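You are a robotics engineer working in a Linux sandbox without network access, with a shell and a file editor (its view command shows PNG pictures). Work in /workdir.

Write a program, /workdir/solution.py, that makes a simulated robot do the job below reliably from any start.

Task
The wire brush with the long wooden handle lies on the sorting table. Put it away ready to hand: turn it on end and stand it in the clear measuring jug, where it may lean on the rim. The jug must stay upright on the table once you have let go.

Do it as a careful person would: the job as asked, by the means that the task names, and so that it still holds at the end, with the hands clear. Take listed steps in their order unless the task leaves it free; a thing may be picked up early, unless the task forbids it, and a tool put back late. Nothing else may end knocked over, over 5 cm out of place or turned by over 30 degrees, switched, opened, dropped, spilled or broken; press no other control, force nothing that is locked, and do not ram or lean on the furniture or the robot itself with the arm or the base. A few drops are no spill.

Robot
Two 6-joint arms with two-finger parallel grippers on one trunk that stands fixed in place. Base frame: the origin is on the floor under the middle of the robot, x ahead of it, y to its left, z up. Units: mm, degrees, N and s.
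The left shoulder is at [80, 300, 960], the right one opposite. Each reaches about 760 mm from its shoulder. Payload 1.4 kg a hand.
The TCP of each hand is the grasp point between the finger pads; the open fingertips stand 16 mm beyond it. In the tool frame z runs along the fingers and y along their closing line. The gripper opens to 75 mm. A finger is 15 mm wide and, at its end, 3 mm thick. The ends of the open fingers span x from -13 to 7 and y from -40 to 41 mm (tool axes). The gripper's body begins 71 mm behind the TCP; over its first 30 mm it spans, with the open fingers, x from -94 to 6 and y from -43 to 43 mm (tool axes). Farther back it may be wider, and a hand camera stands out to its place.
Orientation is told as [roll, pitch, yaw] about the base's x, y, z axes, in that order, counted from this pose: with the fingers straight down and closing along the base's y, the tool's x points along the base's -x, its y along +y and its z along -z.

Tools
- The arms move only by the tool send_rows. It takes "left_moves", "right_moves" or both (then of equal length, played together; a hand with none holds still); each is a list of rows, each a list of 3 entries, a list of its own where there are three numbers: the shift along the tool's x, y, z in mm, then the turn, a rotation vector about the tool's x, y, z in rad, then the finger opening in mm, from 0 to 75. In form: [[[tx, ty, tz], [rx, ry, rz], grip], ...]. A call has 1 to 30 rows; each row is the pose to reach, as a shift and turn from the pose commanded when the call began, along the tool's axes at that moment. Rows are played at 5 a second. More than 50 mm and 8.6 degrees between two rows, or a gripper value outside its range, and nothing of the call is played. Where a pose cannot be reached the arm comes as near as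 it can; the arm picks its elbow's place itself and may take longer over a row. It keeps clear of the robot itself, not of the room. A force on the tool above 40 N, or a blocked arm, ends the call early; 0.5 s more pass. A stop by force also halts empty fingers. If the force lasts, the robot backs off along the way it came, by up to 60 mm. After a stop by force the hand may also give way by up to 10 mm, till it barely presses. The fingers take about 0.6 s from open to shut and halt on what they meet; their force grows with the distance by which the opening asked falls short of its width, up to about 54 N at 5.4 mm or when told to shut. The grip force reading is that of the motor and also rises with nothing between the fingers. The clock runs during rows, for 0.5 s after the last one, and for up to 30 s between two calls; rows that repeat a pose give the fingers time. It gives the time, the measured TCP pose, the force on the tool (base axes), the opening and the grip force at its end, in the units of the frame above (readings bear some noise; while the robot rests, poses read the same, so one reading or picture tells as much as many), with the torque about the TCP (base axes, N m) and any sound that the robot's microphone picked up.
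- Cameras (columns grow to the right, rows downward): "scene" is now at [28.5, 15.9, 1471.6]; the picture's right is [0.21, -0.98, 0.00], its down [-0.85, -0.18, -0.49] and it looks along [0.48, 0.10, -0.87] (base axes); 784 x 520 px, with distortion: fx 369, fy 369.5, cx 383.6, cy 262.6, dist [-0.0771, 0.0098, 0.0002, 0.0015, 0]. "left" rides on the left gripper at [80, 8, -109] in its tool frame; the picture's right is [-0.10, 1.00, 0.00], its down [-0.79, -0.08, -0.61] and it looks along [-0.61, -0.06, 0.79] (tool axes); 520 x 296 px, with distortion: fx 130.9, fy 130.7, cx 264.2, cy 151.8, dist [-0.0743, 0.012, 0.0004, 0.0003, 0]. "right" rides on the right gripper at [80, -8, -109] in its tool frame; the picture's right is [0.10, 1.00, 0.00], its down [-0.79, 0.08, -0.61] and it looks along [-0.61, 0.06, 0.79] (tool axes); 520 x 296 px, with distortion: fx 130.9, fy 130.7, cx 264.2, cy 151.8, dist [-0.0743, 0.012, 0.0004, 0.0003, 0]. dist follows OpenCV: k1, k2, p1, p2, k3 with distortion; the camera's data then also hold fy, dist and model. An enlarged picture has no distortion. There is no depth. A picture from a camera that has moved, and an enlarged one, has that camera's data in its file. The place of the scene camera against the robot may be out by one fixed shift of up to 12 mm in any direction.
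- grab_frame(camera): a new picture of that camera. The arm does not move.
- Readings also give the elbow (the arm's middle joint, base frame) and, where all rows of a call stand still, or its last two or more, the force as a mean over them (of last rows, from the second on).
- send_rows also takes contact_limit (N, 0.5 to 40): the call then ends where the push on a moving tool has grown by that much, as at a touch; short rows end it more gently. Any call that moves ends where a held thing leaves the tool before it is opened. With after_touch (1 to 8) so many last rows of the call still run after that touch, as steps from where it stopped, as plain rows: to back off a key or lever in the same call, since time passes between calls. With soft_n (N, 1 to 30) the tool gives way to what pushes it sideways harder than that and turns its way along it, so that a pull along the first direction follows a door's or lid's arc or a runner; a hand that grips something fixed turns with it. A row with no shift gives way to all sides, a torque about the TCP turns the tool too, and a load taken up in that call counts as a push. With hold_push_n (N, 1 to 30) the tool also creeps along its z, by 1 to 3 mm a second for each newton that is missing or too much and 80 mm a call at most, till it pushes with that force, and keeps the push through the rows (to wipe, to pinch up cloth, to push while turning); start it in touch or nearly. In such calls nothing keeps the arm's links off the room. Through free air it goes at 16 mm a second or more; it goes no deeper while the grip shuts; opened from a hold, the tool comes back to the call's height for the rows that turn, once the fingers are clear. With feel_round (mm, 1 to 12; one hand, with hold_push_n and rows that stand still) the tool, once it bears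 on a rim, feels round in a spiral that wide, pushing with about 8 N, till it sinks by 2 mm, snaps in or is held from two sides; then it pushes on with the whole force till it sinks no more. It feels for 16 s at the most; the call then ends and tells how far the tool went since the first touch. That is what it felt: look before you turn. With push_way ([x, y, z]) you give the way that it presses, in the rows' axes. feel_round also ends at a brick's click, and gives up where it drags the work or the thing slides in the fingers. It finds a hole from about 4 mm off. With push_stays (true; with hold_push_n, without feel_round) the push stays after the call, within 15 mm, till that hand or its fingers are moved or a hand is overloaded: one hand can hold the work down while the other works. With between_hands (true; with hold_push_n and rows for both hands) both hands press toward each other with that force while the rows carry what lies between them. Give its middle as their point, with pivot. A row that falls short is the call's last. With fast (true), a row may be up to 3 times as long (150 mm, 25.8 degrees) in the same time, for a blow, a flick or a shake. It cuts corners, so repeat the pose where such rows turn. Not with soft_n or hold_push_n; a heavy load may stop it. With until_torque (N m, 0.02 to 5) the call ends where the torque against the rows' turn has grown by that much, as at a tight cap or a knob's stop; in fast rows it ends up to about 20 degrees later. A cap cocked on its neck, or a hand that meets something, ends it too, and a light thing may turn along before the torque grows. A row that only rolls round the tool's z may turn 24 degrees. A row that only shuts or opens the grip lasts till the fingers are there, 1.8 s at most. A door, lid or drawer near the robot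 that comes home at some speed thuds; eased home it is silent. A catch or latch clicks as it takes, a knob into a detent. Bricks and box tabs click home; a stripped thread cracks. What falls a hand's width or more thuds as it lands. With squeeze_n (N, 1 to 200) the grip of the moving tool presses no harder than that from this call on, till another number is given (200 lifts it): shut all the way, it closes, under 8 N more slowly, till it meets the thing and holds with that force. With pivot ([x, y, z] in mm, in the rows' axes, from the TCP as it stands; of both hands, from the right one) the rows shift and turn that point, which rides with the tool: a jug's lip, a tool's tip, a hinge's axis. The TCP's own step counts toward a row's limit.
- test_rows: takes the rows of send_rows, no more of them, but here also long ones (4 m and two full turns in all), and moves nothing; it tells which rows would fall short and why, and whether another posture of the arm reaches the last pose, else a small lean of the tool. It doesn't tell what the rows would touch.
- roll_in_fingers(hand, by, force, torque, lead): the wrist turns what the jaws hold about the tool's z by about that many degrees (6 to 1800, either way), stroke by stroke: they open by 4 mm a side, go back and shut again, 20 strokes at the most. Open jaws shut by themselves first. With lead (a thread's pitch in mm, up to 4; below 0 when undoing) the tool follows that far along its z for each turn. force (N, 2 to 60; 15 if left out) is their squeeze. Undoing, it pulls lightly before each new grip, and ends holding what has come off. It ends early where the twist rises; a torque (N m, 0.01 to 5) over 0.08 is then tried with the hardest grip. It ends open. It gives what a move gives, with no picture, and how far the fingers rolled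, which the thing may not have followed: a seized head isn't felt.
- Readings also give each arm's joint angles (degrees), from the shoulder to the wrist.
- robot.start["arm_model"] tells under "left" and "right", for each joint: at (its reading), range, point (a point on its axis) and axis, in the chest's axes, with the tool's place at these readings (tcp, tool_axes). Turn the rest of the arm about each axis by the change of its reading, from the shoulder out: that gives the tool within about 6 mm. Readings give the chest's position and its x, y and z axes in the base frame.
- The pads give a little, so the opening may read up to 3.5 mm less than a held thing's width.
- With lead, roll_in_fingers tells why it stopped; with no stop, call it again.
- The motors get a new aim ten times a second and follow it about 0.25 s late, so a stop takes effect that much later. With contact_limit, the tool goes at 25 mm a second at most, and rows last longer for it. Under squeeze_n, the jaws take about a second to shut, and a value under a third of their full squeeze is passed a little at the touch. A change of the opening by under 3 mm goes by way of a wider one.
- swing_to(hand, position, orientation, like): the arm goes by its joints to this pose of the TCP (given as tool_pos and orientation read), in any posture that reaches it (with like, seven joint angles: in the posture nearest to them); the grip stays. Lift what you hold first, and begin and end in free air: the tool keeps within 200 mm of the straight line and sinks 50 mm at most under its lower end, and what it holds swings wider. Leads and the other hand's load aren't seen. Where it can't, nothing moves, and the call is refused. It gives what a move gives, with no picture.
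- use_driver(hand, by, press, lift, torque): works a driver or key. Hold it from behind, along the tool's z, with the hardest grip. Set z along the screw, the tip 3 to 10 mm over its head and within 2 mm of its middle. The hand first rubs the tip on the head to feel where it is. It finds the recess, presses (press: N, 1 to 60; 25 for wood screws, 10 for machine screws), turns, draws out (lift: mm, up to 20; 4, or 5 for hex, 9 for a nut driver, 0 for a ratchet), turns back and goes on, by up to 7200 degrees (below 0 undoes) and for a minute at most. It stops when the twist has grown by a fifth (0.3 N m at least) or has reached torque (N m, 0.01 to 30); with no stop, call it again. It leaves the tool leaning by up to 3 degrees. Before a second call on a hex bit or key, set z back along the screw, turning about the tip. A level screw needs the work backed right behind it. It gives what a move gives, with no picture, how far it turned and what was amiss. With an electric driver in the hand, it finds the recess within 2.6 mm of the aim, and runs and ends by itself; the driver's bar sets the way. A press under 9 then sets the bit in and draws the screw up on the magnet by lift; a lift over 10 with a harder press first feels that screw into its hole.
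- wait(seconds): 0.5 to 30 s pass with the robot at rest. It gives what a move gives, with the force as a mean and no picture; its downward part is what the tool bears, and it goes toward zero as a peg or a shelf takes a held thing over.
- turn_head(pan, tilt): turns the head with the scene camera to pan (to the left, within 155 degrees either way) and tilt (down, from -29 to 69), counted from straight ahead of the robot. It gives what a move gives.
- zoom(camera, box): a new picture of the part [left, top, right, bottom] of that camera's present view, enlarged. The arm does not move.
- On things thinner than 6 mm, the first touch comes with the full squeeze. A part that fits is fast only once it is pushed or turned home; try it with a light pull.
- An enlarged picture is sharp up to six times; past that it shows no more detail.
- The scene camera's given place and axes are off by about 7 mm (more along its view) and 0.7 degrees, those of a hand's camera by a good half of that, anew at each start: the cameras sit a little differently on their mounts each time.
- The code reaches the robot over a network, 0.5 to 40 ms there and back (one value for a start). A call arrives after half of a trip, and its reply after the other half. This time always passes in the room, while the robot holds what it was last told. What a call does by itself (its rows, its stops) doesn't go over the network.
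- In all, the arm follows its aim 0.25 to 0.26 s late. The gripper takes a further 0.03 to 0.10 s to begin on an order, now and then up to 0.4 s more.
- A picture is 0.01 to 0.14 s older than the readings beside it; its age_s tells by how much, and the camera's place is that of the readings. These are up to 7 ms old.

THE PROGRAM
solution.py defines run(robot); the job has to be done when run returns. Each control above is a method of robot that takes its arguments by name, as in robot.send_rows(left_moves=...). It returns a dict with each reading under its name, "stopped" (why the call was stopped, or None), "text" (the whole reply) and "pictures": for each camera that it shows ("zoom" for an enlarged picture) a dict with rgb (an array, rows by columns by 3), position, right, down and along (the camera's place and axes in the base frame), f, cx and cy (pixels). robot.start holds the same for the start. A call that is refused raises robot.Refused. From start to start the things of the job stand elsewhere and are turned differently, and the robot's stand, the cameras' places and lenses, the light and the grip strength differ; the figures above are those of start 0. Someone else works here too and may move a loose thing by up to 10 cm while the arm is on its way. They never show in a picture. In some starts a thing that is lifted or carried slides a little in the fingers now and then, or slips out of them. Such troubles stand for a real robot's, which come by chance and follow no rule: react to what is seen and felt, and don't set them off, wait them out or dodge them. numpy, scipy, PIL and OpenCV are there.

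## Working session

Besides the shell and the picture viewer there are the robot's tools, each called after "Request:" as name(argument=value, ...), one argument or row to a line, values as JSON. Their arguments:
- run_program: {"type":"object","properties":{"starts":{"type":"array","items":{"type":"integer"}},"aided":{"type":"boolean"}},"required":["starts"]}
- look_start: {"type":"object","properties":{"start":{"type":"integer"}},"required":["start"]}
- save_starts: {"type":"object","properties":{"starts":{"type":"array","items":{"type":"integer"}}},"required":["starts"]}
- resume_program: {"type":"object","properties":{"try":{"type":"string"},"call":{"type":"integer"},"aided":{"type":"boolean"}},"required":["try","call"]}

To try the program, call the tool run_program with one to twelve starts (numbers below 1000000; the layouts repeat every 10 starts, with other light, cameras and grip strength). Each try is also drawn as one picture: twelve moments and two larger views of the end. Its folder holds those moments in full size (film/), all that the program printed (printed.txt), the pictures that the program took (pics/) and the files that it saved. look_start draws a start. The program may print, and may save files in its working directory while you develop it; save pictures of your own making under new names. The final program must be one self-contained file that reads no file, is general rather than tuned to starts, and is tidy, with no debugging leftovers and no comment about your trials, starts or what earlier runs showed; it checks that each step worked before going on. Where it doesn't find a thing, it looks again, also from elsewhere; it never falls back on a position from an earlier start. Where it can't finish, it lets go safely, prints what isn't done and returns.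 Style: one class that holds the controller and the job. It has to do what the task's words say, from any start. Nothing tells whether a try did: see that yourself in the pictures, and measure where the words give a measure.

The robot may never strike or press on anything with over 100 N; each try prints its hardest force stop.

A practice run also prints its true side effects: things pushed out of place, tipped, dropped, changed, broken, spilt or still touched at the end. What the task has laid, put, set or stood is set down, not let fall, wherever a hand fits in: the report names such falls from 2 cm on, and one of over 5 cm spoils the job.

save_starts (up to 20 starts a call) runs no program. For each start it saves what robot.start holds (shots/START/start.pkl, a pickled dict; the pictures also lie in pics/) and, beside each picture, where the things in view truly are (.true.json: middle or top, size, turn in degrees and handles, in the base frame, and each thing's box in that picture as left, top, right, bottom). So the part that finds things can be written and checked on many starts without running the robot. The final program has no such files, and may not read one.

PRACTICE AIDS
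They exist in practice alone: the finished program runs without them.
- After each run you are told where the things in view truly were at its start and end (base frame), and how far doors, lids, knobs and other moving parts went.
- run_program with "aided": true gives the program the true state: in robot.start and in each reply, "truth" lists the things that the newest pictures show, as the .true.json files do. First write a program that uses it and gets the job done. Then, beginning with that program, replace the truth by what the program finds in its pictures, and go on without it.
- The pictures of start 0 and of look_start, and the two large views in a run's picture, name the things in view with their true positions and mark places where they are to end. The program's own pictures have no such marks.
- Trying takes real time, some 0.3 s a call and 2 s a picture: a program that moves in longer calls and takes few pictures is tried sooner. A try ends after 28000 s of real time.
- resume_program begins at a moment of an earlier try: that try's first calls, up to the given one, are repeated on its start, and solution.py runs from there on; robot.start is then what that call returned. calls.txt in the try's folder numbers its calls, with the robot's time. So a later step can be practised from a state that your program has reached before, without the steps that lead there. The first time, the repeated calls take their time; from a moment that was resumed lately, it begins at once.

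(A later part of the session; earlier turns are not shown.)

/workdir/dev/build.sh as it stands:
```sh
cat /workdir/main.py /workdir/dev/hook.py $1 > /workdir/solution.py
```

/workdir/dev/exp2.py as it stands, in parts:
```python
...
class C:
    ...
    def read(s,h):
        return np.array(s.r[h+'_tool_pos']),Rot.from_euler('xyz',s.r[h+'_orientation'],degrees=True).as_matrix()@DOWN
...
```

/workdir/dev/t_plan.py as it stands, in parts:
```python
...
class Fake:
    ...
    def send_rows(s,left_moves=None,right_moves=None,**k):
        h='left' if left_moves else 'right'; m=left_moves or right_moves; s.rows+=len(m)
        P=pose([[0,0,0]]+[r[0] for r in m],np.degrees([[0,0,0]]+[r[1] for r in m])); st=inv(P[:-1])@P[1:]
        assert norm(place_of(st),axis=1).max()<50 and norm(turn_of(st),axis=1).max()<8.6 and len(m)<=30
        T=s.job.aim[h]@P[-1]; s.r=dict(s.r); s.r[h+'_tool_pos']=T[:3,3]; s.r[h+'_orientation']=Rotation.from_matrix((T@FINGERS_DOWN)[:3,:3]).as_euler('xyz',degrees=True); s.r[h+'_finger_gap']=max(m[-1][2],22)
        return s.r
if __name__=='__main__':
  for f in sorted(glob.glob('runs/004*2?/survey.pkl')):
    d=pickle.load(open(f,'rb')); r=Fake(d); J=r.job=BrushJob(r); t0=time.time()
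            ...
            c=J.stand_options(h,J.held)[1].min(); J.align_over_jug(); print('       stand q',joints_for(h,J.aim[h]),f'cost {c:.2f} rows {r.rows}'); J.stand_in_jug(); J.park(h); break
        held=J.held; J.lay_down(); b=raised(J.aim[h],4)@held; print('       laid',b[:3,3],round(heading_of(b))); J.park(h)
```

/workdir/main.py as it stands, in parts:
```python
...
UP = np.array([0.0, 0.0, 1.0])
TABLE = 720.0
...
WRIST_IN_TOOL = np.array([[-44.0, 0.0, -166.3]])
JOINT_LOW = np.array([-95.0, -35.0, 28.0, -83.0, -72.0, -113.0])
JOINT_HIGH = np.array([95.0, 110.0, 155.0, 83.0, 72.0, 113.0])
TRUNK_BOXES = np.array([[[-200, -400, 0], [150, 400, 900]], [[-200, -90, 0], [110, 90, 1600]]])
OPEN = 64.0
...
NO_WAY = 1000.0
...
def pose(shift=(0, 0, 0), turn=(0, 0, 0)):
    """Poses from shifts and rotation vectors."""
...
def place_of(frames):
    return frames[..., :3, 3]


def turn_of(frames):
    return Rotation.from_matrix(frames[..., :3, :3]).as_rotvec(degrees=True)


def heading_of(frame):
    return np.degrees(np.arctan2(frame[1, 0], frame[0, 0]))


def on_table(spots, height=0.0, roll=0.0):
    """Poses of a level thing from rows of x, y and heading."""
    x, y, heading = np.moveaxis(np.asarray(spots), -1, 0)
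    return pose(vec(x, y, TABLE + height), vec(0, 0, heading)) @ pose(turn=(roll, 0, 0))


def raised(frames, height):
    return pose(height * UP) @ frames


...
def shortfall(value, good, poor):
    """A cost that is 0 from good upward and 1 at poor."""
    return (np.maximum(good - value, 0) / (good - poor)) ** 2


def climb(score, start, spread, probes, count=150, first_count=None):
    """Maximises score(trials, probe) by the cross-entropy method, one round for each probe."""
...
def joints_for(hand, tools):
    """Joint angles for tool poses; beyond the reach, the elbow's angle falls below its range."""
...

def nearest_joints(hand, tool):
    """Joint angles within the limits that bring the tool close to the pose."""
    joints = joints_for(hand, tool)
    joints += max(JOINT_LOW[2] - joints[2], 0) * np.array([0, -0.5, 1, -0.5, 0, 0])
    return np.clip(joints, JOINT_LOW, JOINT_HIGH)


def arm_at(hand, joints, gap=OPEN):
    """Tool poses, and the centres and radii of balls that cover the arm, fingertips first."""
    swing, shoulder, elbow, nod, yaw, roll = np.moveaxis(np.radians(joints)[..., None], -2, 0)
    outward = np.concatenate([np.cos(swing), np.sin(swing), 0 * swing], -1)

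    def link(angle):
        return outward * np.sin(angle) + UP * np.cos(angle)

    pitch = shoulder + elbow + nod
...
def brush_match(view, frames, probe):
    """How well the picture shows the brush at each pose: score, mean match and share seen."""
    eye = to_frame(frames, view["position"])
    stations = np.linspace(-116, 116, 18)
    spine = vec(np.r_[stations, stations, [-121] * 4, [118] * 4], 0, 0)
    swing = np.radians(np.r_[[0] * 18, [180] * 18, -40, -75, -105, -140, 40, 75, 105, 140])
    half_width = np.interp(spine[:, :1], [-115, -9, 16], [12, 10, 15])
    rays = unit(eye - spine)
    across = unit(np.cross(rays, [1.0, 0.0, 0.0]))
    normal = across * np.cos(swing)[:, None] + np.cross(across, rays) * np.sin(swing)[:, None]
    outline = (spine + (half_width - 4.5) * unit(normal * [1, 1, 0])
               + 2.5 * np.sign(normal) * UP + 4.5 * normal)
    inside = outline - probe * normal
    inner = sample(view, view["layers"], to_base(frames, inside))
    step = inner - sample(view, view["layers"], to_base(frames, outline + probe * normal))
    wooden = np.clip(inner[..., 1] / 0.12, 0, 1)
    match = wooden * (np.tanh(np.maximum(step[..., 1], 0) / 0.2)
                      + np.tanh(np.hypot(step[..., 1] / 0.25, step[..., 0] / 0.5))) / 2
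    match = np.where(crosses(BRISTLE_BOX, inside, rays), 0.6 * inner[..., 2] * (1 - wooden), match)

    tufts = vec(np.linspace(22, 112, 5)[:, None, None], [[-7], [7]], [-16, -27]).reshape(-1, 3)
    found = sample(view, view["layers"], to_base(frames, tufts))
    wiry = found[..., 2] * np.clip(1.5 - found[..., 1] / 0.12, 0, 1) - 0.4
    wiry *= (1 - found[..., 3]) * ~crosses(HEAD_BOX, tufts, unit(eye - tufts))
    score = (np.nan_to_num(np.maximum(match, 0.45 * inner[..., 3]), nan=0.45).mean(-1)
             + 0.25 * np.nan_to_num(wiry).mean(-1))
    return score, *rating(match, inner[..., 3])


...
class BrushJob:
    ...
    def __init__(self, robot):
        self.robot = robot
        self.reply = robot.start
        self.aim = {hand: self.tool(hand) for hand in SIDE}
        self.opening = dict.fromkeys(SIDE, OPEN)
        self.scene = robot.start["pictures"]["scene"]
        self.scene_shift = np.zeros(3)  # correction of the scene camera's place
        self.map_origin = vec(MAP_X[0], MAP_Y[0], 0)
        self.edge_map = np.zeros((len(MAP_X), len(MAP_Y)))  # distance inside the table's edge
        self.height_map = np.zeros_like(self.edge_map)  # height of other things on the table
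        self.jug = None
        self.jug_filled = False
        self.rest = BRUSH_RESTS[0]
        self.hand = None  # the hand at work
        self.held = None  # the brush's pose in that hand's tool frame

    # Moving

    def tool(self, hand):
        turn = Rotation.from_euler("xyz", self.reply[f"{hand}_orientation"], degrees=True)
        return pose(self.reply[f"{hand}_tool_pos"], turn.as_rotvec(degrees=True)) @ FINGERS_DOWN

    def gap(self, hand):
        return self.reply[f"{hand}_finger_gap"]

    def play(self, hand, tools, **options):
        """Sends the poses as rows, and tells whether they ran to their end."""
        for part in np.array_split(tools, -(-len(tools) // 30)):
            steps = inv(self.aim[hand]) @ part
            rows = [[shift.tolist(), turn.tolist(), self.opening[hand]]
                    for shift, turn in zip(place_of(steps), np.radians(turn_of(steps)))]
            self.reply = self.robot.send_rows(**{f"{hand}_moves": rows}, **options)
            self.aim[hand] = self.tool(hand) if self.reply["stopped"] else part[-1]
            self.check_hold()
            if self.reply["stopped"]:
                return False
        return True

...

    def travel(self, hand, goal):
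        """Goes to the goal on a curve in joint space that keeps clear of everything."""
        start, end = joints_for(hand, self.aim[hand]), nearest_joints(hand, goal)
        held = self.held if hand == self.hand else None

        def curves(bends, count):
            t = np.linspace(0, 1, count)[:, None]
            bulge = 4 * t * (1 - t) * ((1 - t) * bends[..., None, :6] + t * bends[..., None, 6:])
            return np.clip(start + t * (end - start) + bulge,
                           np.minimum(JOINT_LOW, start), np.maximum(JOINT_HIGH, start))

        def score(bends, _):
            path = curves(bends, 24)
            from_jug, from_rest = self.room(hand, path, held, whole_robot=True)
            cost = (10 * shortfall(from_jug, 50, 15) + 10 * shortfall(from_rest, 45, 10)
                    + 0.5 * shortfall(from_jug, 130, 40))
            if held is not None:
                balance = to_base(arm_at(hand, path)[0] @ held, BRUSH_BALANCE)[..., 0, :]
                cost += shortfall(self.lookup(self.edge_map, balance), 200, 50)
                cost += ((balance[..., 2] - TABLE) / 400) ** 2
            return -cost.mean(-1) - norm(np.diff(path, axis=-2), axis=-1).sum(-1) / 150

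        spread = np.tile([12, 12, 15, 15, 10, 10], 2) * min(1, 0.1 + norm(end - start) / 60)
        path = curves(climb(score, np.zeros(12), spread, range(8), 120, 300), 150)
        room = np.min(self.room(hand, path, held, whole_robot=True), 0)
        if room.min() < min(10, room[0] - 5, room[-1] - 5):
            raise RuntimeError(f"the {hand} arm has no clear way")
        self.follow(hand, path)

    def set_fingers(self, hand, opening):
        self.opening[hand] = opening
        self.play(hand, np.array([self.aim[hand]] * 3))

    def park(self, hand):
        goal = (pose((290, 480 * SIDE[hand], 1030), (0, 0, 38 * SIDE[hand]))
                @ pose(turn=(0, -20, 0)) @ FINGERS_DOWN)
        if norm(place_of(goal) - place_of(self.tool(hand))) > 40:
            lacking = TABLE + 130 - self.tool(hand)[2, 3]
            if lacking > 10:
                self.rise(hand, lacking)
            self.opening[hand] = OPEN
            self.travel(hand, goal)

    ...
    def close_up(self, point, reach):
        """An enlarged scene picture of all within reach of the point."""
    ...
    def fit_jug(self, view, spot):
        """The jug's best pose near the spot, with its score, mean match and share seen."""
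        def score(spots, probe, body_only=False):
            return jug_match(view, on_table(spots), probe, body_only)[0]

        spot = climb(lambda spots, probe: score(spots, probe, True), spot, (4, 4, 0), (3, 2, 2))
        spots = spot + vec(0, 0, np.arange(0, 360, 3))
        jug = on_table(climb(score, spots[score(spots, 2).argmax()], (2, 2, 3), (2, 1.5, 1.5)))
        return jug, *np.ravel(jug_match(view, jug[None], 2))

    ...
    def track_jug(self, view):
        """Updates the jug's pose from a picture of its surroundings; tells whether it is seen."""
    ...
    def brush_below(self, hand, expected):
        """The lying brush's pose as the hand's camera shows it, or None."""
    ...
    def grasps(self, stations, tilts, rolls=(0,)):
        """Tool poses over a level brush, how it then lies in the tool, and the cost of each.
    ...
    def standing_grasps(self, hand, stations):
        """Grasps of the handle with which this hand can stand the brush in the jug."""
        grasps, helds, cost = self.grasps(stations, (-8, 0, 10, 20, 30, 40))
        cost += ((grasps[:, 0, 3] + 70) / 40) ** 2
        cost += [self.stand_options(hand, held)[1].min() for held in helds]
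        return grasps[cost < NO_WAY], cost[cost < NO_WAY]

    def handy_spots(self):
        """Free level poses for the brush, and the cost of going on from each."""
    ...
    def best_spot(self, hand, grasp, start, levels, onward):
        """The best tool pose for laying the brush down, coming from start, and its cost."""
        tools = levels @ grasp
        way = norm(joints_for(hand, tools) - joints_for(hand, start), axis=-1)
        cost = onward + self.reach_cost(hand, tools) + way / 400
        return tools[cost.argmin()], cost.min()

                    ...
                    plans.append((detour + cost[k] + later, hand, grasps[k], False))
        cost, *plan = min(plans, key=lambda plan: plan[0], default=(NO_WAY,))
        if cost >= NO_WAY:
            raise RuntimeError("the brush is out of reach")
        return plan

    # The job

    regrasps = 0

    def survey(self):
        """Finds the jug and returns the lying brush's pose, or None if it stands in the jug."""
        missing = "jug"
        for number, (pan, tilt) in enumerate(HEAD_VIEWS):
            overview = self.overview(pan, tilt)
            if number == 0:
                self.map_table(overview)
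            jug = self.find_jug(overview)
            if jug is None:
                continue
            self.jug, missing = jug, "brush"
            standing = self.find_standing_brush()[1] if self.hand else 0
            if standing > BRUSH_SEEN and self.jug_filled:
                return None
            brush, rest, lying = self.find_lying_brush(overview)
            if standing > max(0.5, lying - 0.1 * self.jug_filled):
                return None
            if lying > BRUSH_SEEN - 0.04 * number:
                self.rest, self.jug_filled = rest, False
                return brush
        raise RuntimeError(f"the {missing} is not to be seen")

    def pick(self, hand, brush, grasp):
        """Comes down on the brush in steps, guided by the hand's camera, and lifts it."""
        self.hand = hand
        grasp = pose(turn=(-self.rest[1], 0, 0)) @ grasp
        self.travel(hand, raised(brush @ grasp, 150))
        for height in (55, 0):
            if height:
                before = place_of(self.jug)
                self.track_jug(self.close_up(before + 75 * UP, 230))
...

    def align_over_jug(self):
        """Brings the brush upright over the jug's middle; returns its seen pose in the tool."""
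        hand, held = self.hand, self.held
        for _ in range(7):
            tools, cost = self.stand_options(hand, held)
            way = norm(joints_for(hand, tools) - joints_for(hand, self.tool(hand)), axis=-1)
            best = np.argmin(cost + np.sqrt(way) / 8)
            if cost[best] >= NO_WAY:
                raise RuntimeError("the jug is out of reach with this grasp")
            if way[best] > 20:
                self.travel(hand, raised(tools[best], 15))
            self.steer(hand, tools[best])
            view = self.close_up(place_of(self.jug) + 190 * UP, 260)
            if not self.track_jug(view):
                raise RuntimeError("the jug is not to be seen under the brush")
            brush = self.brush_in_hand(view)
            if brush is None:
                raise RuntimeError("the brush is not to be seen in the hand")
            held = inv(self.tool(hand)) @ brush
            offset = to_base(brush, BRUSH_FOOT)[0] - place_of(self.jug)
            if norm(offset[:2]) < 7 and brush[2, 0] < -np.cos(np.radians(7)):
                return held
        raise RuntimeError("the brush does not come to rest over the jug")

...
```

```bash
cd /workdir && grep -o "the commanded pose now lies[^'\"]*'[^\"]*" runs/005_start21/log.txt | head -2; cp main.py dev/main_v1.py && python - <<'E'
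import re
s=open('main.py').read()
def rep(a,b,cnt=1):
    global s
    assert s.count(a)>=1,(a,s.count(a))
    s=s.replace(a,b)
def between(a,b,new):
    global s
    i=s.index(a); j=s.index(b,i); s=s[:i]+new+s[j:]
rep("JOINT_LOW = np.array([-95.0, -35.0, 28.0,","JOINT_LOW = np.array([-95.0, -35.0, 38.0,")
rep("TRUNK_BOXES =","JOINT_DRAG = np.array([0.22, 0.7, 0.45, 0.5, 0.27, 0.3])  # how far friction holds each joint back\nTRUNK_BOXES =")
between("def nearest_joints","def arm_at",'''def nearest_joints(hand, tools):
    """Joint angles within the limits that bring the tool close to each pose."""
    joints = joints_for(hand, tools)
    joints += np.maximum(JOINT_LOW[2] - joints[..., 2:3], 0) * [0, -0.5, 1, -0.5, 0, 0]
    return np.clip(joints, JOINT_LOW, JOINT_HIGH)


''')
rep('''    inside = outline - probe * normal
''','''    pixel = norm(eye - spine, axis=-1, keepdims=True) / view["f"]
    probe = np.minimum(probe * np.maximum(pixel, 1), 7)
    inside = outline - probe * normal
''')
rep('''        self.opening = dict''','''        self.sent = dict(self.aim)  # the aim with the lead that makes up for friction
        self.opening = dict''')
rep('''tool frame

    # Moving''','''tool frame
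        self.regrasps = 0

    # Moving''')
rep('''    regrasps = 0

    def survey''','''    def survey''')
between("    def play(self","    def travel(self",'''    def play(self, hand, path, **options):
        """Sends rows of joint angles, each led a little to make up for the joints' friction."""
        motion = np.diff(path, axis=0, prepend=[joints_for(hand, self.aim[hand])])
        leads = [joints_for(hand, self.sent[hand]) - joints_for(hand, self.aim[hand])]
        for change in motion:
            leads.append(np.clip(leads[-1] + np.clip(8 * change, -JOINT_DRAG, JOINT_DRAG),
                                 -JOINT_DRAG, JOINT_DRAG))
        tools = arm_at(hand, path + leads[1:])[0]
        for part in np.array_split(np.arange(len(path)), -(-len(path) // 30)):
            steps = inv(self.sent[hand]) @ tools[part]
            rows = [[shift.tolist(), turn.tolist(), self.opening[hand]]
                    for shift, turn in zip(place_of(steps), np.radians(turn_of(steps)))]
            self.reply = self.robot.send_rows(**{f"{hand}_moves": rows}, **options)
            self.aim[hand], self.sent[hand] = arm_at(hand, path[part[-1]])[0], tools[part[-1]]
            if self.reply["stopped"]:
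                self.aim[hand] = self.sent[hand] = self.tool(hand)
            if self.held is not None and self.gap(self.hand) < 7:
                self.held, self.jug_filled = None, True
                raise RuntimeError("the brush slipped out of the fingers")
            if self.reply["stopped"]:
                return

    def follow(self, hand, path, stride=26.0, **options):
        """Plays a finely spaced path of joint angles, easing in and out."""
        tools = arm_at(hand, path)[0]
        steps = inv(tools[:-1]) @ tools[1:]
        effort = np.max([norm(place_of(steps), axis=1) / stride, norm(turn_of(steps), axis=1) / 6.5,
                         np.abs(np.diff(path, axis=0)).max(1) / 8], 0)
        effort = np.r_[0, np.cumsum(effort + 1e-6)]
        rows = np.arange(int(effort[-1]) + 3)
        pace = np.cumsum(np.minimum(np.minimum(rows, rows[::-1]) + 1, 3))
        joints = [np.interp(pace / pace[-1] * effort[-1], effort, column) for column in path.T]
        self.play(hand, np.transpose(joints), **options)
        if self.reply["stopped"] and not options:
            raise RuntimeError(f"the {hand} arm was stopped")
        if norm(place_of(self.aim[hand]) - place_of(self.tool(hand))) > 50:
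            raise RuntimeError(f"the {hand} arm fell short of its goal")

    def line(self, hand, goal, stride=16.0, **options):
        """Goes to the goal as straight as the joints allow."""
        change = inv(self.aim[hand]) @ goal
        share = np.linspace(0, 1, 40)[:, None]
        tools = self.aim[hand] @ pose(share * place_of(change), share * turn_of(change))
        path = np.vstack([joints_for(hand, tools[0]), nearest_joints(hand, tools)])
        self.follow(hand, path, stride, **options)

    def steer(self, hand, goal, tolerance=4.0):
        """Goes straight to the goal, and corrects until the reading is close to it."""
        self.line(hand, goal)
        for _ in range(2):
            miss = place_of(goal) - place_of(self.tool(hand))
            if norm(miss) > tolerance:
                self.line(hand, pose(np.clip(miss, -10, 10)) @ self.aim[hand])

    def rise(self, hand, height):
        self.line(hand, raised(self.aim[hand], height))

''')
rep('''        self.play(hand, np.array([self.aim[hand]] * 3))''','''        self.play(hand, np.array([joints_for(hand, self.aim[hand])] * 4))''')
rep('''            lacking = TABLE + 130''','''            if self.opening[hand] < OPEN:
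                self.set_fingers(hand, OPEN)
            lacking = TABLE + 130''')
rep('''            self.opening[hand] = OPEN
            self.travel(hand, goal)''','''            self.travel(hand, goal)''')
rep('''        jug = on_table(climb(score, spots[score(spots, 2).argmax()], (2, 2, 3), (2, 1.5, 1.5)))
''','''        scores = score(spots, 2.5)
        scores[scores < ndimage.maximum_filter1d(scores, 5, mode="wrap")] = -1
        fits = np.array([climb(score, each, (2.5, 2.5, 4), (2.5, 2, 1.5, 1.5), 80)
                         for each in spots[np.argsort(-scores)[:5]]])
        jug = on_table(fits[score(fits, 2).argmax()])
''')
between("    def pick(self","    def align_over_jug",'''    def home_in(self, hand, brush, grasp, most):
        """The brush's pose as the hand's camera shows it, if that is off by no more than most."""
        seen = self.brush_below(hand, brush)
        if seen is not None:
            pivot = place_of(brush @ grasp)
            shift = (place_of(seen @ grasp) - pivot) * [1, 1, 0]
            twist = heading_of(seen @ inv(brush))
            if norm(shift @ brush[:3, :3] * [0.6, 1, 1]) < most and abs(twist) < 12:
                return pose(pivot + shift, (0, 0, twist)) @ pose(-pivot) @ brush
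        raise RuntimeError("the brush is no longer where it was")

    def pick(self, hand, surveyed, grasp):
        """Comes down on the brush in steps, guided by the hand's camera, and lifts it."""
        self.hand = hand
        grasp = pose(turn=(-self.rest[1], 0, 0)) @ grasp
        self.travel(hand, raised(surveyed @ grasp, 150))
        brush = self.home_in(hand, surveyed, grasp, 50)
        _, match, share = brush_match(self.close_up(place_of(surveyed), 170), surveyed[None], 3)
        self.line(hand, raised(brush @ grasp, 150))
        for height in (55, 0):
            before = place_of(self.jug)
            self.track_jug(self.close_up(before + 75 * UP, 230))
            if norm(place_of(self.jug) - before) > 15:
                raise RuntimeError("the jug is no longer where it was")
            if not height:
                brush = self.home_in(hand, brush, grasp, 25)
            self.steer(hand, raised(brush @ grasp, height), 8 if height else 3)
        self.set_fingers(hand, 0.0)
        if not 8 < self.gap(hand) < 44:
            raise RuntimeError("the fingers missed the brush")
        self.held = inv(grasp)
        if match[0] > 0.6 and share[0] > 0.15:
            shift = place_of(brush @ grasp) - place_of(surveyed @ grasp)
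            self.scene_shift = self.scene_shift + shift
            self.map_origin = self.map_origin + shift
            self.jug = pose(shift) @ self.jug
        self.rise(hand, 65)

    def lay_down(self):
        """Lays the held brush on free table, where its handle can be taken well."""
        hand = self.hand
        grasp = pose(turn=(self.rest[1], 0, 0)) @ inv(self.held)
        goal, cost = self.best_spot(hand, grasp, self.aim[hand], *self.handy_spots())
        if cost >= NO_WAY:
            raise RuntimeError("there is no free spot for the brush")
        self.travel(hand, raised(goal, 70))
        self.line(hand, raised(goal, -2), 8)
        self.held = None
        self.regrasps += 1
        self.set_fingers(hand, OPEN)

''')
rep("            self.steer(hand, tools[best])\n","            self.steer(hand, tools[best], 5)\n")
open('main.py','w').write(s)
E
python -W ignore dev/t_plan.py 2>&1 | tail -60
```

```text
the commanded pose now lies on the row's line, as far along as the tool got
the commanded pose now lies on the row's line, as far along as the tool got
start20 jugyaw err 1 [489.8 -26.1] [ 706.4 -148.5] -5 (33.0, 0.0) 2.4
    right False -40.0 z [ 6.4  0.  -7.7] x [-7.7  0.  -6.4] q [ 16.8  72.4  49.1  20.5 -13.6  16.8] [21.1 30.8] 0.8
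       laid [470. 210. 755.] 45
    left True -70.0 z [ 1.7  0.  -9.8] x [ 9.8 -0.   1.7] q [-31.6  39.3 111.1  27.3   9.7 103.6] [46.6 28.6] 0.2
       stand q [-31.8   8.9  98.8  -7.1 -17.9   3.3] cost 0.00 rows 96
Traceback (most recent call last):
  File "/workdir/dev/t_plan.py", line 28, in <module>
    c=J.stand_options(h,J.held)[1].min(); J.align_over_jug(); print('       stand q',joints_for(h,J.aim[h]),f'cost {c:.2f} rows {r.rows}'); J.stand_in_jug(); J.park(h); break
                                                                                                                                            ~~~~~~~~~~~~~~^^
  File "/workdir/main.py", line 905, in stand_in_jug
    held = self.align_over_jug()
  File "/workdir/main.py", line 900, in align_over_jug
    raise RuntimeError("the brush does not come to rest over the jug")
RuntimeError: the brush does not come to rest over the jug
```

```bash
cd /workdir && python - <<'E'
s=open('dev/t_plan.py').read()
s=s.replace("T=s.job.aim[h]@P[-1]; s.r","""q=joints_for(h,s.job.tool(h))
        for c in joints_for(h,s.job.sent[h]@P): q=np.clip(q,c-JOINT_DRAG,c+JOINT_DRAG)
        T=arm_at(h,q)[0]; s.r""").replace("raised(J.aim[h],4)","raised(J.aim[h],2)").replace("'runs/004*2?/survey.pkl'","'runs/004*2'+(sys.argv[1] if len(sys.argv)>1 else '?')+'/survey.pkl'")
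open('dev/t_plan.py','w').write(s)
E
python -W ignore dev/t_plan.py 2>&1 | tail -60
```

```text
start20 jugyaw err 1 [489.8 -26.1] [ 706.4 -148.5] -5 (33.0, 0.0) 2.3
    right False -40.0 z [ 6.4  0.  -7.7] x [-7.7  0.  -6.4] q [ 16.8  72.4  49.1  20.5 -13.6  16.8] [21.1 30.8] 0.8
       laid [470. 210. 753.] 45
    left True -70.0 z [ 1.7  0.  -9.8] x [ 9.8 -0.   1.7] q [-31.6  39.6 111.1  26.9   9.7 103.6] [45.6 26.6] 0.2
       stand q [-31.8   8.2  99.5  -7.2 -18.    3.3] cost 0.00 rows 90
start21 jugyaw err 1 [417.1 -42.5] [ 538.6 -165.2] 52 (33.0, 0.0) 2.3
    right True -70.0 z [ 5.   0.  -8.7] x [-8.7  0.  -5. ] q [  6.3  42.2 104.6  11.1  20.8 -41.2] [44.9 29.6] 0.2
       stand q [ 12.9  20.9  76.4  69.3  59.1 105.5] cost 0.34 rows 77
start22 jugyaw err 0 [384.  -29.5] [ 604.2 -257.5] 59 (33.0, 0.0) 2.2
    right True -85.0 z [ 5.   0.  -8.7] x [ 8.7 -0.   5. ] q [-17.   58.7  82.3  30.8  29.  106.5] [250.9  26.6] 0.2
       stand q [39.8 -7.3 95.1 32.2  0.2 -0.1] cost 0.00 rows 80
start23 jugyaw err 1 [360.1  86. ] [ 477.1 -173.9] -41 (33.0, 0.0) 2.2
    right True -70.0 z [ 1.7  0.  -9.8] x [ 9.8 -0.   1.7] q [  35.3   42.1  106.3   29.3   -9.7 -103.9] [44.6 26.6] 0.2
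       stand q [ 35.4   9.5  95.6   4.1  58.1 -16.5] cost 0.00 rows 89
start24 jugyaw err 1 [460.9  80.9] [623.4 -98.7] -139 (33.0, 0.0) 2.2
    right False 100.0 z [-7.7  0.  -6.4] x [ 6.4 -0.  -7.7] q [  9.7  46.7 109.3 -21.6  23.5 -21.4] [135.9  17.5] 0.6
       laid [290. 210. 753.] -90
    left True -70.0 z [ 3.4  0.  -9.4] x [ 9.4 -0.   3.4] q [ 18.8  28.3 140.5  17.9 -18.9 -70.1] [114.5  26.5] 0.2
       stand q [-25.6  -6.7 106.   11.   -8.8   3.2] cost 0.00 rows 73
start25 jugyaw err -1 [453.5  -9.6] [ 663.1 -180.7] -2 (33.0, 0.0) 2.3
    right True -85.0 z [ 3.4  0.  -9.4] x [-9.4  0.  -3.4] q [13.7 63.5 60.6 36.6 -5.2 14.6] [82.7 28.5] 0.2
       stand q [ 15.1  35.7  57.6  72.9  69.4 104.7] cost 1.03 rows 76
start26 jugyaw err -1 [550.2 141.4] [ 567.7 -170.2] -162 (33.0, 0.0) 2.2
    right False 40.0 z [-1.7  0.  -9.8] x [ 9.8 -0.  -1.7] q [14.2 61.3 64.3 44.5  0.7 -3.9] [192.7  27.6] 0.6
       laid [ 560. -330.  753.] -90
    right True -70.0 z [  0.   0. -10.] x [10. -0.  0.] q [  9.5  67.9  51.9  60.2  -0.  -80.5] [245.6  27. ] 0.2
       stand q [ 31.6  42.   60.4 -12.4  43.4  -0. ] cost 0.00 rows 80
start27 jugyaw err 0 [521.4 -89.2] [620.6   4.9] 150 (33.0, 0.0) 2.2
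    left False 100.0 z [-7.7  0.  -6.4] x [ 6.4 -0.  -7.7] q [-26.9  49.  105.8 -24.7  -2.2   1.8] [33.9 17.5] 1.2
       laid [470. 270. 753.] 135
    left True -70.0 z [  0.   0. -10.] x [10. -0.  0.] q [-12.7  66.6  54.6  58.8  -0.   32.3] [153.6  27. ] 0.2
       stand q [-26.9  31.6  77.3 -19.  -53.1   0. ] cost 0.00 rows 74
start28 jugyaw err 1 [549.3 189.1] [ 544.  -173.7] 92 (33.0, 0.0) 2.3
    right True -70.0 z [-1.4  0.  -9.9] x [ 9.9 -0.  -1.4] q [ 4.2 62.  62.7 55.6 -8.  92.4] [243.2  27.5] 0.2
       stand q [ 35.6  49.3  56.  -25.6  38.9   6.5] cost 0.02 rows 81
start29 jugyaw err 0 [504.5 -81.7] [652.9 -13.5] 150 (33.0, 0.0) 2.5
    left False 39.99999999999999 z [-6.4  1.6 -7.5] x [ 7.7  1.3 -6.3] q [-24.2  73.3  48.5  18.6 -13.   -3.1] [33.5 24.1] 1.2
       laid [470. 210. 753.] 120
    left True -70.0 z [  0.   0. -10.] x [10. -0.  0.] q [-22.   66.9  54.1  59.1  -0.   38. ] [62.3 27. ] 0.2
       stand q [-29.6  22.4  91.  -23.4 -40.4   0. ] cost 0.01 rows 74
```

```bash
cd /workdir && python - <<'E'
s=open('main.py').read()
a='''        cost += ((grasps[:, 0, 3] + 70) / 40) ** 2
'''
s=s.replace(a,a+'''        cost += shortfall(grasps[:, 0, 2], 0.35, -0.25)
''')
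open('main.py','w').write(s)
E
sh dev/build.sh
```

```text
(no output)
```

Request:
run_program(
  starts=[20,22,25,26,27,28,29,30],
  aided=true,
)

```text
start 20: the program ran to its end; ended at 28 s after 19 calls; force stops 0; side effects: wire brush is still touched; picture: runs/006_start20/film.png
truly, at the start (base frame, mm): wire brush middle [711.0, -139.0, 740.0], turned -5.0 degrees; measuring jug middle [493.0, -4.0, 792.0], turned 86.0 degrees; buckle middle [419.0, 491.0, 744.0], turned -90.0 degrees; buckle middle [490.0, 486.0, 745.0], turned 72.0 degrees; buckle middle [383.0, 525.0, 751.0], turned -37.0 degrees; buckle middle [447.0, 525.0, 754.0], turned -46.0 degrees; buckle middle [323.0, 531.0, 740.0], turned -49.0 degrees; buckle middle [529.0, 524.0, 745.0], turned 98.0 degrees; buckle middle [355.0, 566.0, 762.0], turned 111.0 degrees; buckle middle [570.0, 494.0, 739.0], turned 106.0 degrees; buckle middle [492.0, 553.0, 752.0], turned 17.0 degrees; buckle middle [419.0, 613.0, 775.0], turned 80.0 degrees; buckle middle [598.0, 528.0, 745.0], turned 173.0 degrees; buckle middle [322.0, 604.0, 757.0], turned 17.0 degrees; buckle middle [548.0, 570.0, 746.0], turned 158.0 degrees; buckle middle [472.0, 609.0, 769.0], turned -75.0 degrees
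truly, at the end (base frame, mm): wire brush middle [649.0, -122.0, 792.0], turned -6.0 degrees; measuring jug middle [493.0, -4.0, 792.0], turned 86.0 degrees; buckle middle [355.0, 566.0, 762.0], turned 111.0 degrees; buckle middle [323.0, 531.0, 740.0], turned -49.0 degrees; buckle middle [383.0, 525.0, 751.0], turned -37.0 degrees; buckle middle [322.0, 604.0, 757.0], turned 17.0 degrees; buckle middle [362.0, 620.0, 773.0], turned 43.0 degrees; buckle middle [419.0, 491.0, 744.0], turned -90.0 degrees; buckle middle [322.0, 649.0, 767.0], turned -32.0 degrees; buckle middle [419.0, 613.0, 775.0], turned 80.0 degrees; buckle middle [382.0, 661.0, 784.0], turned 6.0 degrees; buckle middle [447.0, 525.0, 754.0], turned -46.0 degrees; buckle middle [332.0, 691.0, 791.0], turned -129.0 degrees; buckle middle [249.0, 641.0, 746.0], turned -134.0 degrees; buckle middle [422.0, 583.0, 746.0], turned 57.0 degrees; buckle middle [286.0, 692.0, 772.0], turned 179.0 degrees
Setback: the right arm has no clear way.
Setback: the right arm has no clear way.
Setback: the right arm has no clear way.
Setback: the right arm has no clear way.
Setback: the right arm has no clear way.
Setback: the right arm has no clear way.
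Setback: the right arm has no clear way.
Setback: the right arm has no clear way.
Setback: the right arm has no clear way.
Not done: the brush does not stand in the jug.

start 22: the program ran to its end; ended at 142 s after 89 calls; force stops 0; side effects: none; picture: runs/006_start22/film.png
truly, at the start (base frame, mm): wire brush middle [613.0, -255.0, 740.0], turned 58.0 degrees; measuring jug middle [372.0, -33.0, 792.0], turned -167.0 degrees; buckle middle [419.0, 421.0, 744.0], turned -90.0 degrees; buckle middle [383.0, 454.0, 751.0], turned -37.0 degrees; buckle middle [490.0, 415.0, 745.0], turned 72.0 degrees; buckle middle [447.0, 454.0, 754.0], turned -46.0 degrees; buckle middle [323.0, 460.0, 740.0], turned -49.0 degrees; buckle middle [355.0, 495.0, 762.0], turned 111.0 degrees; buckle middle [492.0, 482.0, 752.0], turned 17.0 degrees; buckle middle [529.0, 453.0, 745.0], turned 98.0 degrees; buckle middle [422.0, 512.0, 746.0], turned 57.0 degrees; buckle middle [570.0, 423.0, 739.0], turned 106.0 degrees; buckle middle [419.0, 542.0, 775.0], turned 80.0 degrees; buckle middle [322.0, 534.0, 757.0], turned 17.0 degrees; buckle middle [362.0, 549.0, 773.0], turned 43.0 degrees; buckle middle [472.0, 538.0, 769.0], turned -75.0 degrees
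truly, at the end (base frame, mm): wire brush middle [379.0, -34.0, 856.0], turned 113.0 degrees; measuring jug middle [372.0, -33.0, 792.0], turned -167.0 degrees; buckle middle [321.0, 535.0, 755.0], turned 22.0 degrees; buckle middle [351.0, 498.0, 756.0], turned 109.0 degrees; buckle middle [360.0, 549.0, 762.0], turned 55.0 degrees; buckle middle [323.0, 577.0, 763.0], turned -28.0 degrees; buckle middle [328.0, 623.0, 779.0], turned -138.0 degrees; buckle middle [381.0, 591.0, 774.0], turned 9.0 degrees; buckle middle [322.0, 460.0, 738.0], turned -51.0 degrees; buckle middle [285.0, 620.0, 766.0], turned 175.0 degrees; buckle middle [420.0, 538.0, 769.0], turned 79.0 degrees; buckle middle [249.0, 570.0, 742.0], turned -135.0 degrees; buckle middle [386.0, 450.0, 747.0], turned -42.0 degrees; buckle middle [350.0, 662.0, 786.0], turned 157.0 degrees; buckle middle [437.0, 607.0, 783.0], turned -69.0 degrees; buckle middle [446.0, 454.0, 752.0], turned -47.0 degrees
Setback: the brush is no longer where it was.
Setback: the right arm fell short of its goal.
Done: the brush stands in the upright jug.

start 25: the program ran to its end; ended at 54 s after 32 calls; force stops 0; side effects: none; picture: runs/006_start25/film.png
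truly, at the start (base frame, mm): wire brush middle [660.0, -163.0, 740.0], turned -2.0 degrees; measuring jug middle [432.0, 10.0, 792.0], turned 161.0 degrees; buckle middle [419.0, 491.0, 744.0], turned -90.0 degrees; buckle middle [490.0, 486.0, 745.0], turned 72.0 degrees; buckle middle [383.0, 525.0, 751.0], turned -37.0 degrees; buckle middle [447.0, 525.0, 754.0], turned -46.0 degrees; buckle middle [323.0, 531.0, 740.0], turned -49.0 degrees; buckle middle [529.0, 524.0, 745.0], turned 98.0 degrees; buckle middle [355.0, 566.0, 762.0], turned 111.0 degrees; buckle middle [570.0, 494.0, 739.0], turned 106.0 degrees; buckle middle [492.0, 553.0, 752.0], turned 17.0 degrees; buckle middle [419.0, 613.0, 775.0], turned 80.0 degrees; buckle middle [598.0, 528.0, 745.0], turned 173.0 degrees; buckle middle [548.0, 570.0, 746.0], turned 158.0 degrees; buckle middle [322.0, 604.0, 757.0], turned 17.0 degrees; buckle middle [472.0, 609.0, 769.0], turned -75.0 degrees
truly, at the end (base frame, mm): wire brush middle [448.0, 17.0, 856.0], turned -80.0 degrees; measuring jug middle [432.0, 10.0, 792.0], turned 161.0 degrees; buckle middle [355.0, 566.0, 762.0], turned 111.0 degrees; buckle middle [323.0, 531.0, 740.0], turned -49.0 degrees; buckle middle [383.0, 525.0, 751.0], turned -37.0 degrees; buckle middle [322.0, 604.0, 757.0], turned 17.0 degrees; buckle middle [362.0, 620.0, 773.0], turned 43.0 degrees; buckle middle [419.0, 491.0, 744.0], turned -90.0 degrees; buckle middle [419.0, 613.0, 775.0], turned 80.0 degrees; buckle middle [322.0, 649.0, 767.0], turned -32.0 degrees; buckle middle [447.0, 525.0, 754.0], turned -46.0 degrees; buckle middle [382.0, 661.0, 784.0], turned 6.0 degrees; buckle middle [332.0, 691.0, 791.0], turned -129.0 degrees; buckle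 middle [249.0, 641.0, 746.0], turned -134.0 degrees; buckle middle [422.0, 583.0, 746.0], turned 57.0 degrees; buckle middle [401.0, 624.0, 750.0], turned 126.0 degrees
Done: the brush stands in the upright jug.

start 26: the program ran to its end; ended at 147 s after 95 calls; force stops 0; side effects: none; picture: runs/006_start26/film.png
truly, at the start (base frame, mm): wire brush middle [571.0, -167.0, 740.0], turned -162.0 degrees; measuring jug middle [564.0, 152.0, 792.0], turned 42.0 degrees
truly, at the end (base frame, mm): wire brush middle [547.0, 136.0, 856.0], turned 77.0 degrees; measuring jug middle [564.0, 152.0, 792.0], turned 42.0 degrees
Setback: the brush is no longer where it was.
Setback: the brush slipped out of the fingers.
Done: the brush stands in the upright jug.

start 27: the program ran to its end; ended at 26 s after 17 calls; force stops 0; side effects: wire brush is still touched; picture: runs/006_start27/film.png
truly, at the start (base frame, mm): wire brush middle [604.0, 14.0, 740.0], turned 150.0 degrees; measuring jug middle [503.0, -71.0, 792.0], turned 133.0 degrees; buckle middle [419.0, 562.0, 744.0], turned -90.0 degrees; buckle middle [490.0, 556.0, 745.0], turned 72.0 degrees; buckle middle [383.0, 596.0, 751.0], turned -37.0 degrees; buckle middle [447.0, 595.0, 754.0], turned -46.0 degrees; buckle middle [323.0, 601.0, 740.0], turned -49.0 degrees; buckle middle [570.0, 564.0, 739.0], turned 106.0 degrees; buckle middle [529.0, 595.0, 745.0], turned 98.0 degrees; buckle middle [492.0, 624.0, 752.0], turned 17.0 degrees; buckle middle [355.0, 637.0, 762.0], turned 111.0 degrees; buckle middle [598.0, 598.0, 745.0], turned 173.0 degrees; buckle middle [548.0, 640.0, 746.0], turned 158.0 degrees; buckle middle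 [419.0, 684.0, 775.0], turned 80.0 degrees; buckle middle [322.0, 675.0, 757.0], turned 17.0 degrees; buckle middle [472.0, 679.0, 769.0], turned -75.0 degrees
truly, at the end (base frame, mm): wire brush middle [597.0, 18.0, 788.0], turned 149.0 degrees; measuring jug middle [503.0, -71.0, 792.0], turned 133.0 degrees
Setback: the left arm has no clear way.
Setback: the left arm has no clear way.
Setback: the left arm has no clear way.
Setback: the left arm has no clear way.
Setback: the left arm has no clear way.
Setback: the left arm has no clear way.
Setback: the left arm has no clear way.
Setback: the left arm has no clear way.
Setback: the left arm has no clear way.
Not done: the brush does not stand in the jug.

start 28: the program ran to its end; ended at 85 s after 59 calls; force stops 0; side effects: none; picture: runs/006_start28/film.png
truly, at the start (base frame, mm): wire brush middle [536.0, -183.0, 740.0], turned 92.0 degrees; measuring jug middle [525.0, 168.0, 792.0], turned -142.0 degrees
truly, at the end (base frame, mm): wire brush middle [574.0, 164.0, 855.0], turned 164.0 degrees; measuring jug middle [525.0, 168.0, 792.0], turned -142.0 degrees
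Setback: the brush is no longer where it was.
Done: the brush stands in the upright jug.

start 29: the program ran to its end; ended at 37 s after 22 calls; force stops 0; side effects: none; picture: runs/006_start29/film.png
truly, at the start (base frame, mm): wire brush middle [646.0, -1.0, 740.0], turned 150.0 degrees; measuring jug middle [511.0, -87.0, 792.0], turned -71.0 degrees; buckle middle [384.0, 527.0, 744.0], turned -90.0 degrees; buckle middle [455.0, 521.0, 745.0], turned 72.0 degrees; buckle middle [411.0, 560.0, 754.0], turned -46.0 degrees; buckle middle [348.0, 560.0, 751.0], turned -37.0 degrees; buckle middle [534.0, 529.0, 739.0], turned 106.0 degrees; buckle middle [494.0, 559.0, 745.0], turned 98.0 degrees; buckle middle [456.0, 588.0, 752.0], turned 17.0 degrees; buckle middle [287.0, 566.0, 740.0], turned -49.0 degrees; buckle middle [320.0, 601.0, 762.0], turned 111.0 degrees; buckle middle [562.0, 563.0, 745.0], turned 173.0 degrees; buckle middle [512.0, 605.0, 746.0], turned 158.0 degrees; buckle middle [437.0, 644.0, 769.0], turned -75.0 degrees; buckle middle [383.0, 648.0, 775.0], turned 80.0 degrees; buckle middle [317.0, 626.0, 736.0], turned 53.0 degrees
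truly, at the end (base frame, mm): wire brush middle [659.0, 8.0, 734.0], turned 166.0 degrees; measuring jug middle [511.0, -87.0, 792.0], turned -71.0 degrees; net-lined basket middle [815.0, 463.0, 787.0], turned 117.0 degrees; buckle middle [534.0, 529.0, 739.0], turned 106.0 degrees; buckle middle [562.0, 563.0, 745.0], turned 173.0 degrees; stained buckle middle [808.0, 433.0, 727.0], turned 111.0 degrees; basket net middle [824.0, 467.0, 762.0], its own corners [[1116.0, 414.0, 722.0], [943.0, 715.0, 721.0], [547.0, 507.0, 722.0], [688.0, 215.0, 722.0]], 56% lying open; buckle middle [792.0, 465.0, 727.0], turned 117.0 degrees; buckle middle [455.0, 521.0, 745.0], turned 72.0 degrees; buckle middle [494.0, 559.0, 745.0], turned 98.0 degrees; buckle middle [796.0, 490.0, 730.0], turned 23.0 degrees; buckle middle [596.0, 605.0, 742.0], turned 63.0 degrees; buckle middle [844.0, 451.0, 727.0], turned 114.0 degrees; buckle middle [828.0, 483.0, 727.0], turned 115.0 degrees; buckle middle [812.0, 515.0, 727.0], turned 112.0 degrees; buckle middle [652.0, 613.0, 739.0], turned 115.0 degrees
Setback: the brush slipped out of the fingers.
t)).run()
    ~~~~~~~~~~~~~~~~~~~~~~~~~^^
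  File "solution.py", line 925, in run
    self.park(hand)
    ~~~~~~~~~^^^^^^
  File "solution.py", line 454, in park
    self.travel(hand, goal)
    ~~~~~~~~~~~^^^^^^^^^^^^
  File "solution.py", line 439, in travel
    self.follow(hand, path)
    ~~~~~~~~~~~^^^^^^^^^^^^
  File "solution.py", line 387, in follow
    self.play(hand, np.transpose(joints), **options)
    ~~~~~~~~~^^^^^^^^^^^^^^^^^^^^^^^^^^^^^^^^^^^^^^^
  File "solution.py", line 367, in play
    self.reply = self.robot.send_rows(**{f"{hand}_moves": rows}, **options)
                 ~~~~~~~~~~~~~~~~~~~~^^^^^^^^^^^^^^^^^^^^^^^^^^^^^^^^^^^^^^
  File "solution.py", line 979, in f
    msg = s.note(o)
  File "solution.py", line 971, in note
    _T[t['name']] = t; k = (t['centre'], t['yaw'], t['tilt'], t['foot_top_z'][0])
                                         ~^^^^^^^
KeyError: 'yaw'

start 30: the program ran to its end; ended at 205 s after 128 calls; force stops 0; side effects: none; picture: runs/006_start30/film.png
truly, at the start (base frame, mm): wire brush middle [711.0, -139.0, 740.0], turned -5.0 degrees; measuring jug middle [493.0, -4.0, 792.0], turned 86.0 degrees; buckle middle [419.0, 491.0, 744.0], turned -90.0 degrees; buckle middle [490.0, 486.0, 745.0], turned 72.0 degrees; buckle middle [383.0, 525.0, 751.0], turned -37.0 degrees; buckle middle [447.0, 525.0, 754.0], turned -46.0 degrees; buckle middle [323.0, 531.0, 740.0], turned -49.0 degrees; buckle middle [529.0, 524.0, 745.0], turned 98.0 degrees; buckle middle [355.0, 566.0, 762.0], turned 111.0 degrees; buckle middle [570.0, 494.0, 739.0], turned 106.0 degrees; buckle middle [492.0, 553.0, 752.0], turned 17.0 degrees; buckle middle [422.0, 583.0, 746.0], turned 57.0 degrees; buckle middle [419.0, 613.0, 775.0], turned 80.0 degrees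; buckle middle [598.0, 528.0, 745.0], turned 173.0 degrees; buckle middle [548.0, 570.0, 746.0], turned 158.0 degrees; buckle middle [322.0, 604.0, 757.0], turned 17.0 degrees
truly, at the end (base frame, mm): wire brush middle [497.0, -20.0, 856.0], turned 142.0 degrees; measuring jug middle [493.0, -4.0, 792.0], turned 86.0 degrees; buckle middle [350.0, 569.0, 756.0], turned 106.0 degrees; buckle middle [322.0, 529.0, 738.0], turned -48.0 degrees; buckle middle [386.0, 521.0, 747.0], turned -43.0 degrees; buckle middle [321.0, 606.0, 754.0], turned 22.0 degrees; buckle middle [362.0, 619.0, 761.0], turned 55.0 degrees; buckle middle [324.0, 648.0, 763.0], turned -29.0 degrees; buckle middle [421.0, 607.0, 769.0], turned 85.0 degrees; buckle middle [424.0, 492.0, 737.0], turned -89.0 degrees; buckle middle [446.0, 525.0, 752.0], turned -47.0 degrees; buckle middle [383.0, 662.0, 773.0], turned 11.0 degrees; buckle middle [249.0, 640.0, 741.0], turned -135.0 degrees; buckle middle [326.0, 694.0, 779.0], turned -136.0 degrees; buckle middle [286.0, 691.0, 767.0], turned 180.0 degrees; buckle middle [473.0, 611.0, 764.0], turned -78.0 degrees
Setback: the brush slipped out of the fingers.
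Setback: the jug is out of reach with this grasp.
Setback: the brush is no longer where it was.
Done: the brush stands in the upright jug.
```

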